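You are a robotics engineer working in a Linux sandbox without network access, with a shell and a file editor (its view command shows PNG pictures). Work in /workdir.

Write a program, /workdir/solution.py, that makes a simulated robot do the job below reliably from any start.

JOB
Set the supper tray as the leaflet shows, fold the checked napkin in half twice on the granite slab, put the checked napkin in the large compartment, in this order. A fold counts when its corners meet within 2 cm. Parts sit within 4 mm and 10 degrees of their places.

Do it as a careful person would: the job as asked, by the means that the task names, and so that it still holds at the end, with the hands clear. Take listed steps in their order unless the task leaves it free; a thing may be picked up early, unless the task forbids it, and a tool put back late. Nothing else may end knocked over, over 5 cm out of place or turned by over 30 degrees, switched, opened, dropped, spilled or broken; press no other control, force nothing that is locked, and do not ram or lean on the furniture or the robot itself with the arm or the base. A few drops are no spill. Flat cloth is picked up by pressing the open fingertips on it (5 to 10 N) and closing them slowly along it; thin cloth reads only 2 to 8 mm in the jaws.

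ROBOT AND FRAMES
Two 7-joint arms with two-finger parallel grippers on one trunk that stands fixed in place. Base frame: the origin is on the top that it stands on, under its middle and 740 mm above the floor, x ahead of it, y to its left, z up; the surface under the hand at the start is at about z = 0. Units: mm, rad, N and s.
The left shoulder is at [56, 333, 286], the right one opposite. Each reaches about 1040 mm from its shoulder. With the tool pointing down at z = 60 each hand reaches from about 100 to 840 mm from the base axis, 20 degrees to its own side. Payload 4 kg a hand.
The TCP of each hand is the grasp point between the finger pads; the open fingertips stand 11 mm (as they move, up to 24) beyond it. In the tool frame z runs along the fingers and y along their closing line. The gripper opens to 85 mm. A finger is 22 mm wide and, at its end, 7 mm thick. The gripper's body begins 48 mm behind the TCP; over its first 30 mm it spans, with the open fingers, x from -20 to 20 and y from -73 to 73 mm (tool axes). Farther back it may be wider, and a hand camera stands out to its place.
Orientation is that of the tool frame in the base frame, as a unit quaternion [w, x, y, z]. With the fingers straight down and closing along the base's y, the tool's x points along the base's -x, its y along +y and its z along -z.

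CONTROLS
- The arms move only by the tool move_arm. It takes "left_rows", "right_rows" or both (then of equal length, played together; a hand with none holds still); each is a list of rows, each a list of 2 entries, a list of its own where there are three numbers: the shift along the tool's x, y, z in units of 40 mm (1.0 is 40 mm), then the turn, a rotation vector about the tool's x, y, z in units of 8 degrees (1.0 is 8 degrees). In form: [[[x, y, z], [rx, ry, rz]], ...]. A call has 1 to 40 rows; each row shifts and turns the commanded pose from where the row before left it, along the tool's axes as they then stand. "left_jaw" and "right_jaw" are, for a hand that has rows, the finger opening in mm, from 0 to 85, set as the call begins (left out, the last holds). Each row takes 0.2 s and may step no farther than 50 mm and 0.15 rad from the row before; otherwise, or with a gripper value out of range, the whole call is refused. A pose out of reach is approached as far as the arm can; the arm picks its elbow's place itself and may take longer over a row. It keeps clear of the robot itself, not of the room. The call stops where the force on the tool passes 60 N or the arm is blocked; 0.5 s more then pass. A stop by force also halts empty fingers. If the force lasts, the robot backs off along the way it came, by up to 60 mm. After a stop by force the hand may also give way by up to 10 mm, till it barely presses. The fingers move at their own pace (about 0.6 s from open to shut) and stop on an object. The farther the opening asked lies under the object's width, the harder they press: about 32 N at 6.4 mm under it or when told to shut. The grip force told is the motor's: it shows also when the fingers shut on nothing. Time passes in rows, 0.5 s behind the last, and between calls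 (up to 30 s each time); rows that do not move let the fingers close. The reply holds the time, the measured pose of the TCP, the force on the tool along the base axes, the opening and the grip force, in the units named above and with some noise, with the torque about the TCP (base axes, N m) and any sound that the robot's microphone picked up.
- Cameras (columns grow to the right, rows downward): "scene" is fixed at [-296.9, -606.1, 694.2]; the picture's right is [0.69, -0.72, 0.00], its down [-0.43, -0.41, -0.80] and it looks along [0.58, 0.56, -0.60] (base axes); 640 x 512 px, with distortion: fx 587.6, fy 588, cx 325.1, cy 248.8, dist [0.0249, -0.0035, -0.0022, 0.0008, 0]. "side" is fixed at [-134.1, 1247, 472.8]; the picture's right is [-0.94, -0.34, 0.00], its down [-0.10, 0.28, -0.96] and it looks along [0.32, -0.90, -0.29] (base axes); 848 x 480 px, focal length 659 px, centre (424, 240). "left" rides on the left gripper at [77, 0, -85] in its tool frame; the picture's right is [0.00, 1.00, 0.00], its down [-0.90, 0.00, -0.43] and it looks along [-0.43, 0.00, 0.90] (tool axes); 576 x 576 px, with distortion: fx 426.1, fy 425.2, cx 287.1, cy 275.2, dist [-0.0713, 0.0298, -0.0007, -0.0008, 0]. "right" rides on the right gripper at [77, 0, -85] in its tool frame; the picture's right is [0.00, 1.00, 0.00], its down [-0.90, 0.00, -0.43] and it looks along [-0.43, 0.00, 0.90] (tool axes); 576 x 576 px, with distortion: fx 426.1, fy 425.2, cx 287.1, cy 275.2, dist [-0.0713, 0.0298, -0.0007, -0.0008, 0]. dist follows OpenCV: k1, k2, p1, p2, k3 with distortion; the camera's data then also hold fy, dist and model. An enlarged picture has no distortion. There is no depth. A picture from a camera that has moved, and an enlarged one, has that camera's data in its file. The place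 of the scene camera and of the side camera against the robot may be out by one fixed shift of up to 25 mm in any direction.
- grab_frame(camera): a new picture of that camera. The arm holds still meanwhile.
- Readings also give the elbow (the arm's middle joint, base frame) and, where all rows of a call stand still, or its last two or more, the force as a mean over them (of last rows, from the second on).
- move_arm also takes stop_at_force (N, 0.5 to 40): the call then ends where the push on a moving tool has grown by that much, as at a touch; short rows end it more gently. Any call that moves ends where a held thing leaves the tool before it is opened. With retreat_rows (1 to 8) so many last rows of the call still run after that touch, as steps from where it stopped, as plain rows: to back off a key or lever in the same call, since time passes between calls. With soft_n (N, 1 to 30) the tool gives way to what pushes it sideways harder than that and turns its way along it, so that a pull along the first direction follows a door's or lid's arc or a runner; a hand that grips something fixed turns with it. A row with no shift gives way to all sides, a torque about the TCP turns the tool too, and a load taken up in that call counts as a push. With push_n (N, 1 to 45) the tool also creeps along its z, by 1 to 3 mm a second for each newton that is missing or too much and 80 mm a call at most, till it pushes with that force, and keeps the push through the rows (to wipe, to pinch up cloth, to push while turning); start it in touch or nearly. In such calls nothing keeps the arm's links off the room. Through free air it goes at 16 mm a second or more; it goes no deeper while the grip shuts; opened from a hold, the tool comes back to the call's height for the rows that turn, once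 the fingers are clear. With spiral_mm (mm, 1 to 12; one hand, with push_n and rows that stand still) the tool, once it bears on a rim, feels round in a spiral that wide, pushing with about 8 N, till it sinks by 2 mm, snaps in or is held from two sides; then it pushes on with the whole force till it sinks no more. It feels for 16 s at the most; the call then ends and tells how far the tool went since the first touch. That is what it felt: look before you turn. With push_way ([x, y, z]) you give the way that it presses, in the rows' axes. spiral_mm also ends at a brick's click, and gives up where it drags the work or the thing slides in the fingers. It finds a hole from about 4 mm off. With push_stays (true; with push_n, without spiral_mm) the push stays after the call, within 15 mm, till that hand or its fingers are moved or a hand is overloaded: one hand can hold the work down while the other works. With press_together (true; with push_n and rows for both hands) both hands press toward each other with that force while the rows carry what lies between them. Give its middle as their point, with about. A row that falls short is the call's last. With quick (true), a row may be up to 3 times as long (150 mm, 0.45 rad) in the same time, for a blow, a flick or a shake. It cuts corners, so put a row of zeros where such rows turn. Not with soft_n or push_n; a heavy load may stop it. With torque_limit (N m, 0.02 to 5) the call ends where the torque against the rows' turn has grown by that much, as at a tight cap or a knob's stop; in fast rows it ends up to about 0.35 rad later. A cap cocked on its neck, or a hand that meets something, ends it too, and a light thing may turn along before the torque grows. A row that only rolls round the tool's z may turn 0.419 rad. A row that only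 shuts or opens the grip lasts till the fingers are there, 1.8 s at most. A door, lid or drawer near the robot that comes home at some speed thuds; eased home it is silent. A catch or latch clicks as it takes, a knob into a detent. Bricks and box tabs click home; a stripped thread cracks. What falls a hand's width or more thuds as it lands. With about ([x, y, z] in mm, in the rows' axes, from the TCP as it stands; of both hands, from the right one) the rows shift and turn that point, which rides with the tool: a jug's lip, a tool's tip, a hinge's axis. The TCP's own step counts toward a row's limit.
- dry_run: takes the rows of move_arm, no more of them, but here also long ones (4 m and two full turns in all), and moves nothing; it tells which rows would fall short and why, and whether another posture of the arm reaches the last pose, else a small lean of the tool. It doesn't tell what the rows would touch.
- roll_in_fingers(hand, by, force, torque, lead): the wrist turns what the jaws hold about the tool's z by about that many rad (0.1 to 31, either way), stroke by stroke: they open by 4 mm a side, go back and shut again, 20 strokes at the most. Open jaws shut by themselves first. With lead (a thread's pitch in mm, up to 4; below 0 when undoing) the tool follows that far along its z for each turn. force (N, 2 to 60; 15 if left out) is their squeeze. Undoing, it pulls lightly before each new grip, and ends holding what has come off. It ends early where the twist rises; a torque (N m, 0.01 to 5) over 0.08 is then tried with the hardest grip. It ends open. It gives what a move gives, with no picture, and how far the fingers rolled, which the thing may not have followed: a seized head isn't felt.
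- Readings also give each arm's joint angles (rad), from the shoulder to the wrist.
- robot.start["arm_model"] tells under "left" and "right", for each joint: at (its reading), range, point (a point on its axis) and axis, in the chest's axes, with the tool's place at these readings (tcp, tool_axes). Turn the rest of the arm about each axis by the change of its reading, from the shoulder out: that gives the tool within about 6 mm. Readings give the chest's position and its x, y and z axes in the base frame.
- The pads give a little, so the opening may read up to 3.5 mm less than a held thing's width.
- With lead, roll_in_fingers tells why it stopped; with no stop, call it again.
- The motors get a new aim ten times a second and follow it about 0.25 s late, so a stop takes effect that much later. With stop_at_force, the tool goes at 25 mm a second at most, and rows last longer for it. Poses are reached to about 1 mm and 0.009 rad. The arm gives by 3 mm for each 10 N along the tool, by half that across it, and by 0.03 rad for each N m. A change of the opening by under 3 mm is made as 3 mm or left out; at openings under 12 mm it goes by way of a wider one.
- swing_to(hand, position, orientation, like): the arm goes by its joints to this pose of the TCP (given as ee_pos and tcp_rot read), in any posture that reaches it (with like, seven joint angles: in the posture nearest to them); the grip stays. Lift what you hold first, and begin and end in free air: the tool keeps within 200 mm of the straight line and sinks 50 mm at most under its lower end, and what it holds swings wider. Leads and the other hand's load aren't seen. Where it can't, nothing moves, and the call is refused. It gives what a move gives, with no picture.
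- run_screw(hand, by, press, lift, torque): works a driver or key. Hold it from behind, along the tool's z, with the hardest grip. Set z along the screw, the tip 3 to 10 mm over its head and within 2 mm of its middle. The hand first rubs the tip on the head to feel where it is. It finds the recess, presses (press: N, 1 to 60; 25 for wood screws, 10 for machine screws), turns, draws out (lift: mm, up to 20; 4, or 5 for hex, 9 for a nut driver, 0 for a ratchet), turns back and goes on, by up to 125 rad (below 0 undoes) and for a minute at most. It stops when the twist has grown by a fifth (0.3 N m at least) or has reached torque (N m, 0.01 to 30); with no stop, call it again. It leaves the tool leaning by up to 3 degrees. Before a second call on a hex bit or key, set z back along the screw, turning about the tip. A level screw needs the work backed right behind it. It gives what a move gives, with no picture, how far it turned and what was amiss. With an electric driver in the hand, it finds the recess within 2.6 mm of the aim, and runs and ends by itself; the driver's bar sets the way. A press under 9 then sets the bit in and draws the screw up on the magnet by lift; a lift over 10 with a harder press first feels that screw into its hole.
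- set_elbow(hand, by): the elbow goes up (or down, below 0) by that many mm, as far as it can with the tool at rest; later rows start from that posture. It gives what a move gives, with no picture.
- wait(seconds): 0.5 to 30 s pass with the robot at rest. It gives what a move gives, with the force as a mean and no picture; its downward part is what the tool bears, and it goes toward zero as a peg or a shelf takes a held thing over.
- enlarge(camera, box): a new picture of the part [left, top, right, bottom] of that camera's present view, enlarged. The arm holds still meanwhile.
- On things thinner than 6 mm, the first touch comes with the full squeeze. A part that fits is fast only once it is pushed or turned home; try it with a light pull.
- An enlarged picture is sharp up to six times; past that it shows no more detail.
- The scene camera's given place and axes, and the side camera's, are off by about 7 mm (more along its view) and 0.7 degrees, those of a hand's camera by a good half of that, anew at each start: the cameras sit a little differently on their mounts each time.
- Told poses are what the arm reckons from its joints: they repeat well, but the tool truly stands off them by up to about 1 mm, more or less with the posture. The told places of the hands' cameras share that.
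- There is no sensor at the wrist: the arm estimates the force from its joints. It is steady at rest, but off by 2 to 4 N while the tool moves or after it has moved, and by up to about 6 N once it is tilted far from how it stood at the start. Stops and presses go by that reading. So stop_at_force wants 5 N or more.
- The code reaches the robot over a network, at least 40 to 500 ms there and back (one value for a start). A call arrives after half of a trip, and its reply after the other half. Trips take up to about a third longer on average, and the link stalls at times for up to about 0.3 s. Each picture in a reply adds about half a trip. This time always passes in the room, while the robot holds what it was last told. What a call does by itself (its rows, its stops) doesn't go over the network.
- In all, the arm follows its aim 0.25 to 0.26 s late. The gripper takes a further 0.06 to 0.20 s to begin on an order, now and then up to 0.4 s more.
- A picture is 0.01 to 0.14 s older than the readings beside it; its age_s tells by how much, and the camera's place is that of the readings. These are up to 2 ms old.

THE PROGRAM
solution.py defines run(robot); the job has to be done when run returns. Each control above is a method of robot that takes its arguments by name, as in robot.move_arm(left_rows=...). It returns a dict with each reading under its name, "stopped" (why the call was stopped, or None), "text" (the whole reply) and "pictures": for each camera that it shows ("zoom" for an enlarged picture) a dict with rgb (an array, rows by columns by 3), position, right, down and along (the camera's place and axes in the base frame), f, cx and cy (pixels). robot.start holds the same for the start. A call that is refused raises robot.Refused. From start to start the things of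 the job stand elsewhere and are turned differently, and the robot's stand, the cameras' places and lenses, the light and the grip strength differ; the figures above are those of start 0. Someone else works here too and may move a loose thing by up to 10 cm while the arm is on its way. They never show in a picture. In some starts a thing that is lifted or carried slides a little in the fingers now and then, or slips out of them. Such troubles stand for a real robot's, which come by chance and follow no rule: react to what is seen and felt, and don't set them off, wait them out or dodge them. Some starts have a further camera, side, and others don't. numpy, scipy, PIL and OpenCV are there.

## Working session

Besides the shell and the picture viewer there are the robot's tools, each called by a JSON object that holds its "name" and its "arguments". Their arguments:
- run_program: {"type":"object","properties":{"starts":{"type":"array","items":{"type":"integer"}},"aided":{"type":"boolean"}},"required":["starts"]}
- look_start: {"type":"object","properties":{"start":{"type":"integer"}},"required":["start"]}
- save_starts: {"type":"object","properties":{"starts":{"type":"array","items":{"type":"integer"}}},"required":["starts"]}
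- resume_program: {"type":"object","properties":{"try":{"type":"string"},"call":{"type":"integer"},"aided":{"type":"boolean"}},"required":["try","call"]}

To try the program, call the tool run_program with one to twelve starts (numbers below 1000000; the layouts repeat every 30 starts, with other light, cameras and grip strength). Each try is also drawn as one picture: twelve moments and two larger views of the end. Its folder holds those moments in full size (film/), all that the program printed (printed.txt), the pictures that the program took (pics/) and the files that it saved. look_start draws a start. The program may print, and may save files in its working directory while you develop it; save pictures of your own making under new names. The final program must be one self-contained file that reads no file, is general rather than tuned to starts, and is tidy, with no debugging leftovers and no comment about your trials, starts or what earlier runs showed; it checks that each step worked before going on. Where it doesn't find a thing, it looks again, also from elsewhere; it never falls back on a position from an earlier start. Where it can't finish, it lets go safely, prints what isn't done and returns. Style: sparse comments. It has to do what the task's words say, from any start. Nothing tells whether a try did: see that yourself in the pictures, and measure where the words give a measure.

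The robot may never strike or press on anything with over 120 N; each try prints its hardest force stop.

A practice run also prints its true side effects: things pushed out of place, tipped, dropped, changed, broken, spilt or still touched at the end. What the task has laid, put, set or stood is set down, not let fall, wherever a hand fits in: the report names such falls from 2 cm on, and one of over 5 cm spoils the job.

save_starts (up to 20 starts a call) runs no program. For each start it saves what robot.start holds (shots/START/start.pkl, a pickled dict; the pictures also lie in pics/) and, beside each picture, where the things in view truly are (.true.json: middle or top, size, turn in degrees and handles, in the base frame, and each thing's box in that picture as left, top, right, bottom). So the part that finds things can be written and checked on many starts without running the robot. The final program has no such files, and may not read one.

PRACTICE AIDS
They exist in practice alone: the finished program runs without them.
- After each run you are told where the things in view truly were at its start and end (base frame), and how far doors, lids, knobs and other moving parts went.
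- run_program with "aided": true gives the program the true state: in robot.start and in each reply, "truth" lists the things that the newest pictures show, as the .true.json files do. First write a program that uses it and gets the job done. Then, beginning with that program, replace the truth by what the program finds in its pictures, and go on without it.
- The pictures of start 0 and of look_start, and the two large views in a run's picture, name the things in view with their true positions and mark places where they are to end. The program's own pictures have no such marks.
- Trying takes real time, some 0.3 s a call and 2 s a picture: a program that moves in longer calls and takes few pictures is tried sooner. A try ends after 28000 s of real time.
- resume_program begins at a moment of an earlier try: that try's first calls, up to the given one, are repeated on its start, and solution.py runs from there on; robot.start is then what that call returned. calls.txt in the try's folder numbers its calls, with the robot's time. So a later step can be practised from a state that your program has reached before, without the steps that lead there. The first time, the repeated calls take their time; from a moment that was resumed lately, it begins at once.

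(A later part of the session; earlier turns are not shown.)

View /workdir/tmp/m1.png

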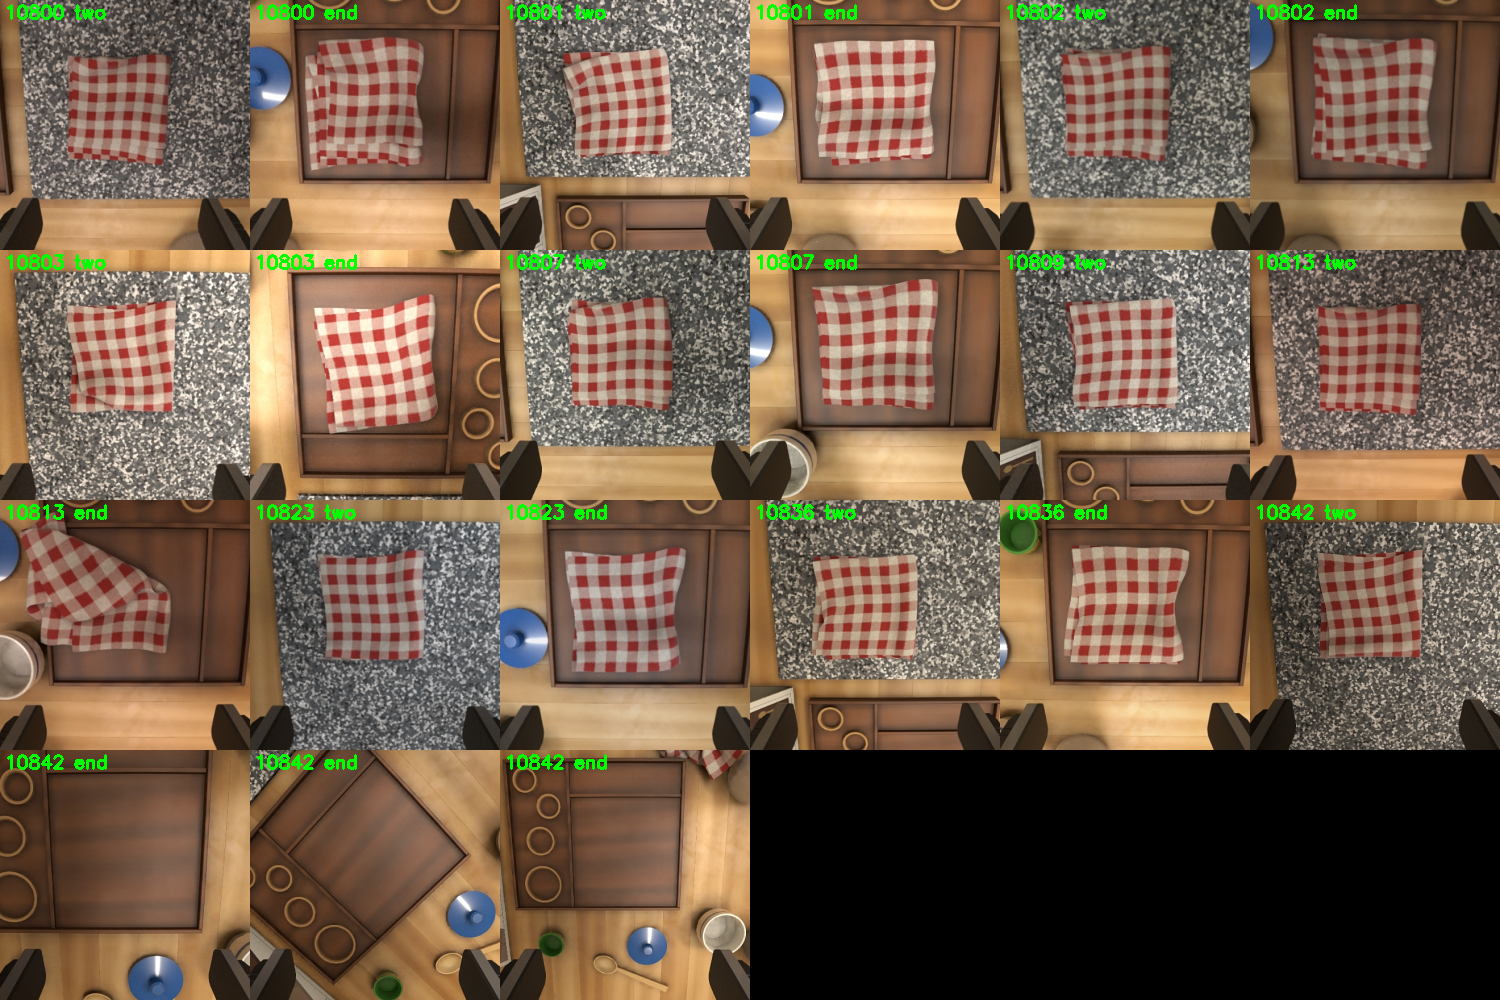

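```bash
cd /workdir; wc -l dev/*.py; cat dev/a_motion.py
```

```text
   442 dev/a_motion.py
   233 dev/b_view.py
    84 dev/c_cloth.py
   235 dev/d_parts.py
   108 dev/e_setting.py
   242 dev/f_table.py
   264 dev/g_napkin.py
    15 dev/h_run.py
    39 dev/kin_test.py
     1 dev/v1.py
    38 dev/x1.py
    69 dev/x10.py
    54 dev/x11.py
    57 dev/x12.py
    54 dev/x13.py
    44 dev/x14.py
    60 dev/x15.py
    66 dev/x16.py
    70 dev/x17.py
    66 dev/x18.py
    64 dev/x19.py
    23 dev/x2.py
     5 dev/x20.py
    51 dev/x21.py
     5 dev/x22.py
    15 dev/x3.py
    15 dev/x4.py
    20 dev/x5.py
    26 dev/x6.py
    31 dev/x7.py
    37 dev/x8.py
    30 dev/x9.py
   192 dev/xl.py
    91 dev/xlib.py
    49 dev/xm.py
   130 dev/xn.py
    49 dev/xp.py
    82 dev/y0.py
    15 dev/y1.py
    21 dev/y2.py
     7 dev/y3.py
     4 dev/y4.py
     6 dev/y5.py
    18 dev/y6.py
   104 dev/yq.py
    57 dev/z0.py
     4 dev/z1.py
     4 dev/z2.py
    24 dev/z3.py
    45 dev/z4.py
     2 dev/z5.py
  3467 total
from contextlib import suppress
from copy import copy
from functools import lru_cache, partial
from itertools import product

import cv2
import numpy as np
from scipy import ndimage
from scipy.spatial.transform import Rotation

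UP = np.array([0.0, 0.0, 1.0])
TOOL_DOWN = np.diag([-1.0, 1.0, -1.0])
STILL = [[0.0, 0.0, 0.0], [0.0, 0.0, 0.0]]
TIP = 24.0  # closed fingertips beyond the TCP
CAMERA = np.array([77.0, 0.0, -85.0])
MOUNT_GIVE = (2.5, 2.5, 7.0, 0.3, 0.3, 0.3)
CAMERA_AXES = Rotation.from_matrix(np.array([[0, 1, 0], [-0.903, 0, -0.43], [-0.43, 0, 0.903]]).T).as_matrix()

# The tray in its own frame: x runs toward the rings, y toward the largest of them.
TRAY = (165.0, 140.0, 18.0)
TRAY_FLOOR, TRAY_WALL, RING_TOP = 6.0, 6.0, 16.2
RINGS = {"cup": (105.0, 88.0, 36.4), "dish": (105.0, 5.0, 27.0),
         "salt": (86.0, -58.0, 22.5), "pepper": (128.0, -105.0, 22.5)}
WALLS = [(162, 0, 3, 140), (-162, 0, 3, 140), (0, 137, 165, 3), (0, -137, 165, 3),
         (48.5, 0, 2.5, 140), (-58, -76.5, 106, 2.5)]  # middles and half sizes
SPOON_PLACE = (-61.0, -107.0)
COMPARTMENT = (-56.0, 31.0)
SLAB_TOP = 8.0
CLUTTER_TOP = 36.0
LEAFLET = 210  # half its width


class Trouble(Exception):
    """A step that did not work out."""


def unit(v):
    v = np.asarray(v, float)
    return v / max(np.linalg.norm(v), 1e-9)


def norm(v):
    return float(np.linalg.norm(v))


def at(xy, z):
    return np.array([xy[0], xy[1], z], float)


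def heading(v):
    return float(np.degrees(np.arctan2(v[1], v[0])))


def way(degrees):
    return np.array([np.cos(np.radians(degrees)), np.sin(np.radians(degrees)), 0.0])


def wrap(degrees):
    return (degrees + 180.0) % 360.0 - 180.0


def turn(axis, degrees):
    return Rotation.from_rotvec(unit(axis) * np.radians(degrees)).as_matrix()


def tool(yaw, pitch=0.0):
    """Fingers down with the camera facing `yaw`; pitch swings the fingertips that way."""
    return turn(UP, yaw) @ turn([0, -1, 0], pitch) @ TOOL_DOWN


def upright(r):
    """The same turn about the vertical, without its lean."""
    return turn(np.cross(r[:, 2], UP), np.degrees(np.arccos(min(r[2, 2], 1.0)))) @ r


def compose(a, b):
    return a[0] + a[1] @ b[0], a[1] @ b[1]


def inverse(pose):
    return -pose[1].T @ pose[0], pose[1].T


def raised(pose, by):
    return pose[0] + by * UP, pose[1]


def reach_of_tips(gap):
    return float(np.interp(gap, [0, 20, 40, 60, 85], [23.7, 23.9, 21.9, 18.5, 10.6]))


def disc(radius):
    return cv2.getStructuringElement(cv2.MORPH_ELLIPSE, (2 * radius + 1,) * 2)


def hand_boxes(gap):
    """Fingers, linkage, palm, camera and wrist as boxes in the tool frame."""
    tip, half = reach_of_tips(gap), gap / 2
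    finger = [((-11, 11), (half, half + 7.5), (tip - 17, tip)),
              ((-12, 12), (half, half + 19), (tip - 42, tip - 17)),
              ((-19, 19), (half * 0.6, 46 + half * 0.64), (-80, tip - 42))]
    mirrored = [(x, (-y[1], -y[0]), z) for x, y, z in finger]
    return finger + mirrored + [((-32, 32), (-42, 42), (-150, -58)), ((45, 112), (-28, 28), (-135, -68)),
                                ((-46, 46), (-46, 46), (-350, -150)), ((40, 90), (-46, 46), (-190, -140))]


@lru_cache(maxsize=None)
def hand_points(gap):
    points = []
    for box in hand_boxes(gap):
        step = 8 if box[2][1] > -20 else 14 if box[2][1] > -50 else 28
        lines = [np.linspace(a, b, int(np.ceil((b - a) / step)) + 1) for a, b in box]
        points += [p for p in product(*lines) if any(v in ends for v, ends in zip(p, box))]
    return np.array(points)


def between(a, b, count):
    shares = np.arange(1, count + 1)[:, None] / count
    turns = Rotation.from_rotvec(shares * Rotation.from_matrix(a[1].T @ b[1]).as_rotvec()).as_matrix()
    return list(zip(a[0] + shares * (b[0] - a[0]), a[1] @ turns))


def subdivide(pose, poses, step, twist=0.13):
    """The poses with enough others between them to keep each step short."""
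    out = []
    for a, b in zip([pose] + poses, poses):
        angle = np.arccos(np.clip((np.sum(a[1] * b[1]) - 1) / 2, -1, 1))
        out += between(a, b, int(max(1, np.ceil(norm(b[0] - a[0]) / step), np.ceil(angle / twist))))
    return out


def rows_through(pose, poses):
    rows = []
    for (p0, r0), (p, r) in zip([pose] + poses, poses):
        spin = np.degrees(Rotation.from_matrix(r0.T @ r).as_rotvec())
        rows.append([(r0.T @ (p - p0) / 40).tolist(), (spin / 8).tolist()])
    return rows


class Room:
    """What the hands have to keep clear of."""

    def __init__(self):
        self.posts = {"trunk": [((0, 0), 52, 115), ((48, 11), 26, 115), ((48, -11), 26, 115), ((-50, 0), 70, 900)]}
        self.leaflets = []
        self.tray = self.clutter = None

    def on_tray(self, xy, z=0.0):
        return at(self.tray, z) + turn(UP, self.tray[2]) @ at(xy, 0)

    def level(self, point):
        return TRAY_FLOOR * np.all(np.abs((point - at(self.tray, 0)) @ turn(UP, self.tray[2]))[:2] < TRAY[:2])

    def over_tray(self, points):
        """The distance to the tray's walls."""
        local = (points - at(self.tray, 0)) @ turn(UP, self.tray[2])
        aside = np.min([np.maximum(np.abs(local[..., 0] - x) - a, np.abs(local[..., 1] - y) - b)
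                        for x, y, a, b in WALLS], axis=0)
        return np.maximum(aside, local[..., 2] - TRAY[2])

    def distance(self, points, spare=()):
        x, y, z = points[..., 0], points[..., 1], points[..., 2]
        found = [np.maximum(np.hypot(x - place[0], y - place[1]) - radius, z - top)
                 for name, posts in self.posts.items() if name not in spare for place, radius, top in posts]
        for foot, yaw in self.leaflets:
            back, aside = (points - foot) @ way(yaw), np.abs((points - foot) @ way(yaw + 90))
            found += [np.maximum.reduce([0.44 * z - 0.9 * back, aside - LEAFLET - 6, z - 268]) - 6, 185 - back]
        if self.tray is not None and "tray" not in spare:
            local = np.abs((points - at(self.tray, 0)) @ turn(UP, self.tray[2]))
            found.append(np.maximum.reduce([local[..., 0] - TRAY[0], local[..., 1] - TRAY[1], z - TRAY[2]]))
        if self.clutter is not None and "clutter" not in spare:
            corner, step, away = self.clutter
            cells = np.clip(np.rint((points[..., :2] - corner) / step).astype(int), 0, np.array(away.shape) - 1)
            found.append(np.maximum(away[cells[..., 0], cells[..., 1]], z - CLUTTER_TOP))
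        found.append(z + 999 if "table" in spare else z - 11)
        return np.minimum.reduce(found)

    def clearance(self, poses, gap, spare=(), load=None):
        shape = hand_points(int(np.ceil(gap / 5) * 5))
        shape = shape if load is None else np.vstack([shape, load])
        return min(float(self.distance(shape @ r.T + p, spare).min()) for p, r in poses)


class Chain:
    """Kinematics of one arm, for many postures at once."""

    def __init__(self, start, side):
        model = start["arm_model"][side]
        origin, chest = np.array(start["chest position"]), np.array(start["chest axes"])
        self.rest = np.array(model["at"])
        self.limits = np.array(model["range"])
        self.points = np.array(model["point"]) @ chest + origin
        self.axes = np.array([unit(a) for a in model["axis"]]) @ chest
        self.tcp = np.array(model["tcp"]) @ chest + origin
        self.frame = Rotation.from_matrix((np.array(model["tool_axes"]) @ chest).T).as_matrix()
        self.skews = [np.cross(np.eye(3), a) for a in self.axes]
        self.base, self.shoulder = self.points[:2]

    def forward(self, q):
        r, t = np.tile(np.eye(3), (len(q), 1, 1)), np.zeros((len(q), 3))
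        points, axes = np.zeros((2, len(q), 7, 3))
        for i, k in enumerate(self.skews):
            points[:, i], axes[:, i] = r @ self.points[i] + t, r @ self.axes[i]
            d = (q[:, i] - self.rest[i])[:, None, None]
            r = r @ (np.eye(3) + np.sin(d) * k + (1 - np.cos(d)) * (k @ k))
            t = points[:, i] - r @ self.points[i]
        return r @ self.tcp + t, r @ self.frame, points, axes

    def approach(self, q, pose, rounds):
        """Least joint motion toward a pose, as the arm's own controller goes."""
        for i in range(rounds + 1):
            p, r, points, axes = self.forward(q)
            error = np.hstack([(pose[0] - p) / 300,
                               Rotation.from_matrix(pose[1] @ r.transpose(0, 2, 1)).as_rotvec()])
            if i == rounds:
                return q, np.linalg.norm(error, axis=1) * 300, points
            jac = np.concatenate([np.cross(axes, p[:, None] - points) / 300, axes], axis=2)
            gram = jac.transpose(0, 2, 1) @ jac + 1e-4 * np.eye(6)
            dq = (jac @ np.linalg.solve(gram, error[..., None]))[..., 0]
            q = q + dq / np.maximum(1, np.abs(dq).max(axis=1, keepdims=True) / 0.4)

    def strain(self, q, miss, points):
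        """0 for an easy posture; 1 and more is not to be used."""
        room = np.minimum(q - self.limits[:, 0], self.limits[:, 1] - q)
        room[:, 3] = np.minimum(room[:, 3], (q[:, 3] - 0.25) / 2)
        tight = np.array([0.35, 0.25, 0.35, 0.03, 0.35, 0.08, 0.35])
        easy = np.array([0.9, 0.8, 0.9, 0.14, 0.9, 0.3, 0.8])
        joints = np.clip((easy - room) / (easy - tight), 0, None).max(axis=1)
        elbow = np.clip((520 - points[:, 3, 2]) / 260, 0, None)
        return np.maximum.reduce([joints, elbow, np.clip(miss / 2 - 0.5, 0, None)])

    def stretch(self, pose):
        """A quick guess at the strain, from the wrist's distance to the shoulder."""
        span = norm(pose[0] - 310 * pose[1][:, 2] - self.shoulder)
        return max((330 - span) / 85, (span - 620) / 95, 0)

    def eased(self, pose):
        """The pose, leant about the fingertips no more than the arm's length asks for."""
        tip, back = pose[0] + TIP * pose[1][:, 2], -pose[1][:, 2]
        home, length = self.shoulder - tip, 310 + TIP
        span = np.clip(norm(length * back - home), 255, 702)
        wanted = np.arccos(np.clip((home @ home + length ** 2 - span ** 2) / (2 * length * norm(home)), -1, 1))
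        r = turn(np.cross(home, back), np.degrees(wanted - np.arccos(unit(home) @ back))) @ pose[1]
        return tip - TIP * r[:, 2], r

    def postures(self, pose):
        wrist = pose[0] - 310 * pose[1][:, 2] - self.base
        lean = heading(np.cross(self.axes[1], UP))
        q1 = self.rest[0] + np.radians(wrap(heading(wrist) - lean)) * np.sign(self.axes[0, 2])
        seeds = np.array([[q1 + 0.5 * s * k, 0.6, s, 1.6, 0.0, q6, q7] for s, k in
                          ((0, 0), (0.7, 1), (0.7, -1), (-0.7, 1), (-0.7, -1))
                          for q6 in (0.9, -0.4) for q7 in (-1.5, 1.5)])
        q, miss, points = self.approach(seeds, pose, 22)
        q = np.radians(wrap(np.degrees(q)))
        return q[(self.strain(q, miss, points) < 1) & (q[:, 1] > -0.6)]

    def follow(self, q, poses, spare=0):
        """The worst strain on the way through the poses but the first few, from each posture in q."""
        worst = np.zeros(len(q))
        for i, pose in enumerate(poses):
            before = q
            q, miss, points = self.approach(q, pose, 2)
            if i < min(spare, len(poses) - 1):
                continue
            jump = np.clip(np.abs(q - before).max(axis=1) / 0.35 - 1, 0, None)
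            worst = np.maximum.reduce([worst, self.strain(q, miss, points), jump])
            if worst.min() >= 1:
                break
        return worst

    def plan(self, poses, near):
        """The posture from which the poses are followed best, and its strain."""
        q = self.postures(poses[0])
        if not len(q):
            return None, np.inf
        strain = self.follow(q, subdivide(poses[0], poses, 40))
        rank = strain + 0.02 * np.linalg.norm(q - near, axis=1) + 0.08 * np.abs(q[:, 2]) + 9 * (strain >= 1)
        best = int(np.argmin(rank))
        return q[best], float(strain[best])


class Hand:
    """One arm with its gripper and camera."""

    def __init__(self, robot, readings, room, side):
        self.robot, self.readings, self.room, self.side = robot, readings, room, side
        self.chain = Chain(robot.start, side)
        self.mount, self.wood, self.calibrated = np.zeros(6), None, False
        room.posts[side] = [(self.chain.base, 55, 360)]

    def read(self, name):
        return np.array(self.readings[f"{self.side}_{name}"], float)

    @property
    def pose(self):
        w, x, y, z = self.read("tcp_rot")
        return self.read("ee_pos"), Rotation.from_quat([x, y, z, w]).as_matrix()

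    @property
    def joints(self):
        return self.read("joint angles")

    @property
    def gap(self):
        return float(self.read("finger_gap"))

    def call(self, control, **arguments):
        reply = getattr(self.robot, control)(**arguments)
        self.readings.update(reply)
        return reply

    def rows(self, rows, jaw=None, **options):
        if jaw is not None:
            options[f"{self.side}_jaw"] = float(np.clip(jaw, 0, 85))
        return self.call("move_arm", **{f"{self.side}_rows": rows}, **options)

    def stay(self, count=1, **options):
        return self.rows([STILL] * count, **options)

    def move(self, poses, step=40.0, settle=0, twist=0.13, **options):
        """Through the poses in straight lines; returns why it was stopped, or None."""
        rows = rows_through(self.pose, subdivide(self.pose, poses, step, twist)) + [STILL] * settle
        for i in range(0, len(rows), 40):
            reply = self.rows(rows[i:i + 40], **options)
            if reply["stopped"]:
                return reply["stopped"]
            if "out of reach" in reply["text"] and norm(self.pose[0] - poses[-1][0]) > 4:
                return "out of reach"
        return None

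    def swing(self, pose, q):
        x, y, z, w = Rotation.from_matrix(pose[1]).as_quat()
        try:
            return not self.call("swing_to", hand=self.side, position=pose[0].tolist(),
                                 orientation=[w, x, y, z], like=q.tolist())["stopped"]
        except self.robot.Refused:
            return False

    def polar(self, pose):
        """A pose as seen from the arm's base: bearing, radius, height, yaw and lean."""
        p, r = pose
        bearing = heading(p - self.chain.base)
        r = turn(UP, -bearing) @ r
        lean = unit(np.cross(r[:, 2], UP)) * np.degrees(np.arccos(np.clip(-r[2, 2], -1, 1)))
        yaw = heading((turn(lean, -norm(lean)) @ r)[:, 0])
        return np.array([bearing, norm((p - self.chain.base)[:2]), p[2], yaw, lean[0], lean[1]])

    def cartesian(self, polar):
        bearing, radius, z, yaw, *lean = polar
        return (at(self.chain.base + radius * way(bearing), z),
                turn(UP, bearing) @ turn([*lean, 0], norm(lean)) @ tool(yaw + 180))

    def arc(self, a, b):
        count = int(np.abs((b - a) / [8, 80, 80, 20, 12, 12]).max()) + 1
        return [self.cartesian(a + (b - a) * i / count) for i in range(count + 1)]

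    def travel(self, poses, jaw=None):
        """Takes the empty hand to the first pose, in a posture that can follow the others."""
        gap = max(self.gap, jaw or 0)
        here, there = self.polar(self.pose), self.polar(poses[0])
        limit = np.clip(self.chain.plan(poses, self.joints)[1] + 0.15, 0.6, 0.97)
        margin = min(15, self.room.clearance([self.pose, poses[0]], gap) - 2)

        def over(polar, z, radii=None):
            radius, lean = (polar[1], polar[4:]) if radii is None else (np.clip(polar[1], *radii), (0, 0))
            return np.array([polar[0], radius, max(z, polar[2]), polar[3], *lean])

        def free(path):
            return self.room.clearance(subdivide(path[0], path, 30), gap) > margin

        def climbs(polar):
            paths = [self.arc(over(polar, min(polar[2] + 70, 190)), over(polar, 350, radii))
                     for radii in ((340, 480), (250, 480), (0, 600))]
            paths.append([self.cartesian(over(polar, 200))])
            return [path for path in paths if free([self.cartesian(polar)] + path)]

        outs, backs = climbs(here), [path[::-1] + poses[:1] for path in climbs(there)]
        paths = [self.arc(over(here, z), over(there, z)) + poses[:1] for z in (100, 150, 230, 330)]
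        paths += [out + self.arc(self.polar(out[-1]), self.polar(back[0])) + back for out, back in zip(outs[:1], backs)]
        for path in paths:
            steps = subdivide(self.pose, path + poses[1:], 40)
            if free([self.pose] + path) and self.chain.follow(self.joints[None], steps, 3)[0] < limit:
                break
        else:
            plans = [(*self.chain.plan(back + poses[1:], self.joints), back) for back in backs]
            plans = [plan for plan in plans if plan[0] is not None]
            if not outs or not plans:
                raise Trouble("no free way for the arm")
            q, _, path = min(plans, key=lambda plan: max(plan[1], 0.99))
            self.move(outs[0])
            for yaw in (0, 90, -90, None):
                if self.swing(path[0], q):
                    break
                if yaw is None:
                    raise Trouble("the arm can't swing there")
                between = self.cartesian([np.clip((here[0] + there[0]) / 2, -45, 45), 420, 400, yaw, 0, 0])
                self.swing(between, self.chain.plan([between], (q + self.joints) / 2)[0])
        stop = self.move(path, step=45, jaw=jaw)
        if stop:
            raise Trouble(f"the arm was stopped on its way: {stop}")

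    def park(self):
        rest = self.cartesian([105 if self.side == "left" else -105, 400, 350, 0, 0, 0])
        if norm(self.pose[0] - rest[0]) > 30:
            self.travel([rest])

    def back_off(self, jaw, by):
        """Opens the fingers where they are and takes them straight up."""
        self.stay(jaw=jaw)
        self.move([raised(self.pose, by)], step=20)

    def easiest(self, options, gap, spare=(), margin=4.0):
        """Of (cost, poses, ...) options the best one that is free and in reach, or None."""
        best, least = None, np.inf
        for option in sorted(options, key=lambda o: o[0]):
            if option[0] >= least:
                break
            if self.room.clearance(option[1], gap, spare) > margin:
                strain = self.chain.plan(option[1], self.joints)[1]
                if strain < 0.95 and option[0] + max(strain - 0.3, 0) < least:
                    best, least = option, option[0] + max(strain - 0.3, 0)
        return best

    def picture(self):
        return View(self.call("grab_frame", camera=self.side)["pictures"][self.side], self)

    def look_at(self, target, distance, yaws=range(0, 360, 30), leans=(0, 12, 25, 40), raise_by=12.0):
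        """A picture with the target above the fingers, from as nearly overhead as can be."""
        aside = np.cross(UP, unit(at(target - self.chain.base, 0)))
        options = []
        for yaw, lean, sign in product(yaws, leans, (-1, 1)):
            if lean or sign > 0:
                tilt = turn(aside, sign * lean)
                r = tilt @ tool(yaw, raise_by - 25.5)
                p = target + distance * tilt[:, 2] - r @ CAMERA
                spin = abs(self.polar((p, r))[3] - self.polar(self.pose)[3])
                options.append((lean / 60 + spin / 900, [(p, r)]))
        best = self.easiest(options, 85, margin=22)
        if best is None:
            raise Trouble("no place to look from")
        self.travel(best[1], jaw=85)
        return self.picture()
```

```bash
cd /workdir; cat dev/g_napkin.py; cat dev/h_run.py
```

```text
CLOTH = SLAB_TOP + 1.5
LOW = ("table", "clutter")
TUNE = dict(pull=40, a=68, phi=36, p=122, eu=-12, ev=35, h=15, last=-6, a2=30, top2=70, tilt2=30, back2=37, theta=42, want=10.5, back=15, force=6, dforce=4, jut=26, deep=10, tend=25, land=40, press=48, h2=55)


def tips_at(point, facing, flip, tilt=0.0):
    """Shut fingertips at a point, closing along `facing`; with a tilt the wrist goes ahead that way."""
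    r = turn(way(facing + 90), tilt) @ tool(facing + flip)
    return point - TIP * r[:, 2], r


def move_together(hands, paths, step, **options):
    starts, rows = [hand.pose for hand in hands], [[] for _ in hands]
    for ends in zip(*paths):
        count = max(len(subdivide(a, [b], step, 0.39 if options.get("quick") else 0.13)) for a, b in zip(starts, ends))
        for own_rows, a, b in zip(rows, starts, ends):
            own_rows += rows_through(a, between(a, b, count))
        starts = ends
    for i in range(0, len(rows[0]), 40):
        stop = hands[0].call("move_arm", **{f"{hand.side}_rows": r[i:i + 40] for hand, r in zip(hands, rows)}, **options)["stopped"]
        if stop:
            return stop
    return None


def stay_together(hands, count, jaw=None, **options):
    for hand in hands:
        options[f"{hand.side}_rows"] = [STILL] * count
        if jaw is not None:
            options[f"{hand.side}_jaw"] = float(jaw)
    hands[0].call("move_arm", **options)


def press_on(hands, poses, force):
    """Comes down from just over the cloth till it presses so hard; gives what that reads as."""
    move_together(hands, [[pose] for pose in poses], 20)
    force = float(np.clip(force + np.mean([hand.read("ft_force")[2] for hand in hands]), 3, 14))
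    stay_together(hands, 3, push_n=force)
    return force


def pinch_up(hands, poses, jaw):
    """Presses the open fingertips on the cloth and shuts them along it."""
    force = press_on(hands, [raised(pose, reach_of_tips(jaw) - TIP + 2) for pose in poses], TUNE['force'])
    stay_together(hands, 2, jaw=0, push_n=force)


def let_go(hands, jaw=22):
    stay_together(hands, 1, jaw=jaw)
    move_together(hands, [[(p + 8 * UP - 12 * r[:, 2], r), (p + 70 * UP - 25 * r[:, 2], r)]
                          for p, r in (hand.pose for hand in hands)], 25)


class Napkin:
    """Folds the napkin and lays it in the tray."""

    def __init__(self, table):
        self.table, self.room = table, table.room
        self.outline = self.view = None
        self.rims = []

    def look(self, hand, near, distance, z):
        self.table.use(hand)
        for turned, farther in ((0, 0), (45, 70), (0, 140)):
            with suppress(Trouble):
                self.view = hand.look_at(at(near, z), distance + farther, self.room.tray[2] + turned + np.arange(0, 360, 90))
                self.outline = see_napkin(self.view, at(near, z))
                if self.outline and self.outline.whole:
                    return self.outline
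                near = self.outline.centre if self.outline else near
        raise Trouble("the napkin wasn't seen whole")

    def corner(self, *ways):
        return at(max(self.outline.corners, key=lambda corner: corner @ sum(ways)), 0)

    def edge(self, near, inward):
        return at(self.outline.edge(near, inward), 0)

    def rim(self, inward):
        """The slab's edge from which `inward` leads onto it."""
        point, inward = max(self.rims, key=lambda rim: rim[1] @ inward)
        return see_rim(self.view, point, inward, 12) or (point, inward)

    def survey(self, hand):
        centre = self.look(hand, self.table.slab, 520, CLOTH).centre
        ways = [way(self.room.tray[2] + 90 * k) for k in range(4)]
        self.rims = [see_rim(self.view, centre - 193 * inward, inward, 32) or (centre - 193 * inward, inward) for inward in ways]

    def drag(self, hand, point, shift, along):
        """Draws the cloth along with two fingertips that stand in line with `along`."""
        tip, options = reach_of_tips(80), []
        for flip in (90, -90):
            r = tool(heading(along) + flip)
            path = [(at(p, CLOTH + tip + z), r) for p, z in ((point, 45), (point, 3), (point + shift, 0), (point + shift, 45))]
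            options.append((abs(hand.polar(path[0])[3] - hand.polar(hand.pose)[3]) / 900, path))
        best = hand.easiest(options, 80, LOW)
        if best is None:
            raise Trouble("the napkin is out of reach")
        hand.travel(best[1], jaw=80)
        force = press_on([hand], best[1][1:2], TUNE['dforce'])
        hand.move([(hand.pose[0] + shift, hand.pose[1])], step=8, settle=1, push_n=force)
        hand.move([raised(hand.pose, 45)], step=25)

    def plan_pair(self, ahead):
        """Each hand takes a corner straight across."""
        plans = []
        left = np.cross(UP, ahead) * np.sign(ahead[0])
        for hand, aside in zip(sorted(self.table.hands, key=lambda hand: hand.side), (left, -left)):
            start, end = self.corner(aside, -ahead), self.corner(aside, ahead)
            across = unit(self.corner(-aside, -ahead) - start)
            grip = self.edge(start + TUNE['a2'] * across, ahead) + 18 * ahead
            end = end + TUNE['a2'] * unit(self.corner(-aside, ahead) - end) - (TUNE['back2'] + TUNE['pull']) * ahead
            drawn = grip - TUNE['pull'] * ahead
            top, tilt = TUNE['top2'], TUNE['tilt2']
            marks = [(0.06, 0.4 * top, 0.3 * tilt), (0.22, 0.85 * top, 0.7 * tilt), (0.5, top, tilt), (0.78, 0.7 * top, tilt), (0.93, 0.4 * top, tilt), (1, 12, tilt)]
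            marks = [(grip, 50, 0), (grip, 0, 0), (grip, 5, 0), (drawn, 5, 0)] + [(drawn + s * (end - drawn), z, t) for s, z, t in marks]
            paths = [[hand.chain.eased(tips_at(at(p, CLOTH + z), heading(ahead), flip, t)) for p, z, t in marks] for flip in (90, -90)]
            if paths[0][1][1][2, 2] > -0.999:
                return None
            best = hand.easiest([(0.2 * (path[0][1][:, 0] @ aside < 0), path) for path in paths], 36, LOW)
            if best is None:
                return None
            plans.append((hand, best[1]))
        return plans

    def plan_single(self, hand, ahead, aside):
        """One hand peels the cloth off slantwise, so that the other corner turns over too, and swings it square."""
        start, target = self.corner(-aside, -ahead), self.corner(-aside, ahead)
        aside = unit(self.corner(aside, -ahead) - start + self.corner(aside, ahead) - target)
        sign = np.sign(np.cross(ahead, aside)[2])
        ahead = sign * np.cross(aside, UP)
        inset, slant = TUNE['a'], TUNE['phi']
        grip = self.edge(start + inset * aside, ahead) + 18 * ahead
        length = (target - start - (grip - start)) @ ahead - (grip - start) @ ahead - TUNE['ev']
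        pivot = length / 2 * ahead + (TUNE['p'] - inset) * aside
        drift = ((target - start) @ aside + TUNE['eu']) * aside
        facing = heading(ahead)
        marks = [(0 * UP, 50, 0, 0), (0 * UP, 0, 0, 0), (13 * ahead, 27, 0.6 * slant, 23),
                 (40 * way(facing + sign * slant / 2), 45, 1.4 * slant, 38)]
        for share in np.linspace(0, 1, 7):
            normal = way(facing + sign * slant * (1 - share))
            marks.append((2 * (0.96 + 0.04 * share) * (pivot @ normal) * normal + share * drift, TUNE['h'] + 10 * (share == 0),
                          2 * slant * (1 - share) + TUNE['last'] * share, min(38, 75 - 45 * share)))
        options = []
        for flip in (90, -90):
            wanted = [tips_at(at(grip + shift, CLOTH + z), facing + sign * yaw, flip, tilt) for shift, z, yaw, tilt in marks]
            path = [hand.chain.eased(pose) for pose in wanted]
            eased = sum(norm(a[1][:, 2] - b[1][:, 2]) for a, b in zip(wanted, path))
            options.append((eased + 0.2 * (path[0][1][:, 0] @ aside > 0), path))
        return hand.easiest(options, 36, LOW)

    def carry_over(self, plans, **options):
        hands, paths = zip(*plans)
        for hand, path in plans:
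            hand.travel(path, jaw=36)
        pinch_up(hands, [path[1] for path in paths], 36)
        self.note('shut', hands)
        stop = move_together(hands, [path[2:] for path in paths], **options)
        self.note('held', hands, stop=stop)
        let_go(hands)

    def note(self, *a, **k):
        pass

    def first_fold(self):
        hand = self.table.nearest(self.table.slab)[0]
        self.survey(hand)
        far, out = way(self.room.tray[2]), way(self.room.tray[2] + (90 if hand.side == "left" else -90))
        far = way(self.outline.yaw + 90 * np.round(wrap(heading(far) - self.outline.yaw) / 90))
        plans = self.plan_pair(-far)
        self.ahead, self.onward = -far, -out
        if not plans:
            options = [(*best, sign) for sign in (1, -1) if (best := self.plan_single(hand, sign * out, -sign * far))]
            if not options:
                raise Trouble("the napkin is out of reach")
            _, path, sign = min(options, key=lambda option: option[0])
            plans, self.ahead, self.onward = [(hand, path)], sign * out, far
        self.carry_over(plans, step=25)
        self.look(hand, self.outline.centre + 60 * self.ahead, 470, CLOTH + 2.5)

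    def draw_over(self, hand, inward, want, z):
        """Draws the cloth till one side juts over the slab's edge; gives that side's middle, the way in and the jut."""
        rim, inward = self.rim(inward)
        for left in range(4, -1, -1):
            aside = np.cross(UP, inward)
            grip = self.edge((self.corner(-inward, aside) + self.corner(-inward, -aside)) / 2, inward)
            jut = (rim - grip) @ inward
            if abs(jut - want) < 2 or not left:
                break
            self.drag(hand, grip + TUNE['press'] * inward, (jut - want) * inward, aside)
            self.look(hand, grip + (jut - want + 125) * inward, 470, z)
            rim, inward = self.rim(inward)
        return grip + jut * inward, inward, jut

    def scoop(self, foot, inward, jut, flip, jaw, deep=4):
        """The way of a finger that slips under the jutting cloth and lifts it off the slab."""
        lean = TUNE['theta']
        r = tips_at(foot, heading(inward), flip, -lean)[1]
        low = 7 * np.sin(np.radians(lean)) + 0.5
        lift = jaw / 2 * (np.cos(np.radians(lean)) * inward + np.sin(np.radians(lean)) * UP) - reach_of_tips(jaw) * r[:, 2]
        return [(at(foot + far * inward, z) + lift, r) for far, z in ((-jut - 9, 60), (-jut - 9, low), (-3, low), (0, low + 9.5), (deep, low + 9.5))]

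    def second_fold(self):
        hand = self.table.nearest(self.table.slab)[0]
        foot, inward, hang = self.draw_over(hand, self.onward, TUNE['want'], CLOTH + 1.5)
        start, target = self.corner(-inward, self.ahead), self.corner(inward, self.ahead)
        ahead = unit(target - start)
        end = foot + ((target - foot) @ ahead - TUNE['back'] - (hang - 10) * 1.5) * ahead
        facing, lean, h = heading(inward), TUNE['theta'], TUNE['h2']
        spin = 2 * wrap(heading(ahead) - facing)
        options = []
        for flip in (90, -90):
            path = self.scoop(foot, inward, hang, flip, 24)
            tip = path[-1][0] + TIP * path[-1][1][:, 2]
            path += [hand.chain.eased(tips_at(at(tip + s * (end - tip), CLOTH + 2.5 + z), facing + s * spin, flip, tilt))
                     for s, z, tilt in ((0.1, 0.6 * h, -0.6 * lean), (0.25, h, -0.2 * lean), (0.5, h, 18), (0.75, 0.8 * h, 30), (0.92, 0.5 * h, 30), (1, 12, 30))]
            options.append((0, path))
        best = hand.easiest(options, 24, LOW)
        if best is None:
            raise Trouble("the napkin's end is out of reach")
        path = best[1]
        hand.travel(path, jaw=24)
        self.note('before', [hand], hang=round(float(hang), 1), rim=foot, inward=inward)
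        hand.move(path[1:2], step=15, settle=1)
        hand.move(path[2:5], step=3)
        hand.stay(jaw=0)
        self.note('shut2', [hand])
        stop = hand.move(path[5:], step=25)
        self.note('held2', [hand], stop=stop)
        let_go([hand])
        self.onward = ahead
        self.look(hand, (foot + end) / 2 + 80 * ahead, 380, CLOTH + 6)

    def put_away(self):
        """Takes the folded napkin by its last fold, lets it hang and trails it into the compartment."""
        box, hand = self.room.on_tray(COMPARTMENT), self.table.nearest(self.table.slab)[0]
        grip, inward, jut = self.draw_over(hand, self.onward, TUNE['jut'], CLOTH + 2)
        self.note('c-drawn', [], jut=round(float(jut), 1))
        options = []
        for facing, flip in product(self.room.tray[2] + np.array([90, 0, -90, 180]), (90, -90)):
            end, back = box + TUNE['land'] * way(facing), -way(facing)
            path = self.scoop(grip, inward, jut, -flip, 40, TUNE['deep'])
            path += [hand.chain.eased(tips_at(at(grip + far * inward, z), heading(-inward), flip, tilt))
                     for far, z, tilt in ((15, 60, 35), (45, 120, 20), (90, 195, 0))]
            path += [hand.chain.eased(tips_at(at(end + far * back, z), facing, flip, tilt))
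                     for far, z, tilt in ((235, 195, 9), (185, 155, 15), (70, 60, 30), (25, 32, 20), (0, 12, TUNE['tend']))]
            options.append((abs(wrap(facing - heading(-inward))) / 400, path, facing))
        best = hand.easiest(options, 40, LOW + ("tray",))
        if best is None:
            raise Trouble("the compartment is out of reach")
        path = best[1]
        hand.travel(path, jaw=40)
        hand.move(path[1:2], step=15, settle=1)
        hand.move(path[2:5], step=3)
        hand.stay(jaw=0)
        self.note('c-shut', [hand], facing=round(best[2]))
        hand.move(path[5:8], step=25)
        self.note('c-up', [hand])
        stop = hand.move(path[8:], step=25)
        self.note('c-held', [hand], stop=stop)
        let_go([hand])
        self.look(hand, box, 330, TRAY_FLOOR + 7)


def run(robot):
    table = Table(robot)
    steps = [("look over the table", table.get_bearings)]
    steps += [(f"set the {part.name}", partial(table.set_part, part)) for part in table.parts]
    for done, (_, step) in enumerate(steps):
        try:
            step()
        except (Trouble, robot.Refused) as trouble:
            print(f"Stopped: {trouble}. Not done:", ", ".join(name for name, _ in steps[done:]))
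            break
    for hand in table.hands:
        with suppress(Trouble, robot.Refused):
            hand.park()
```

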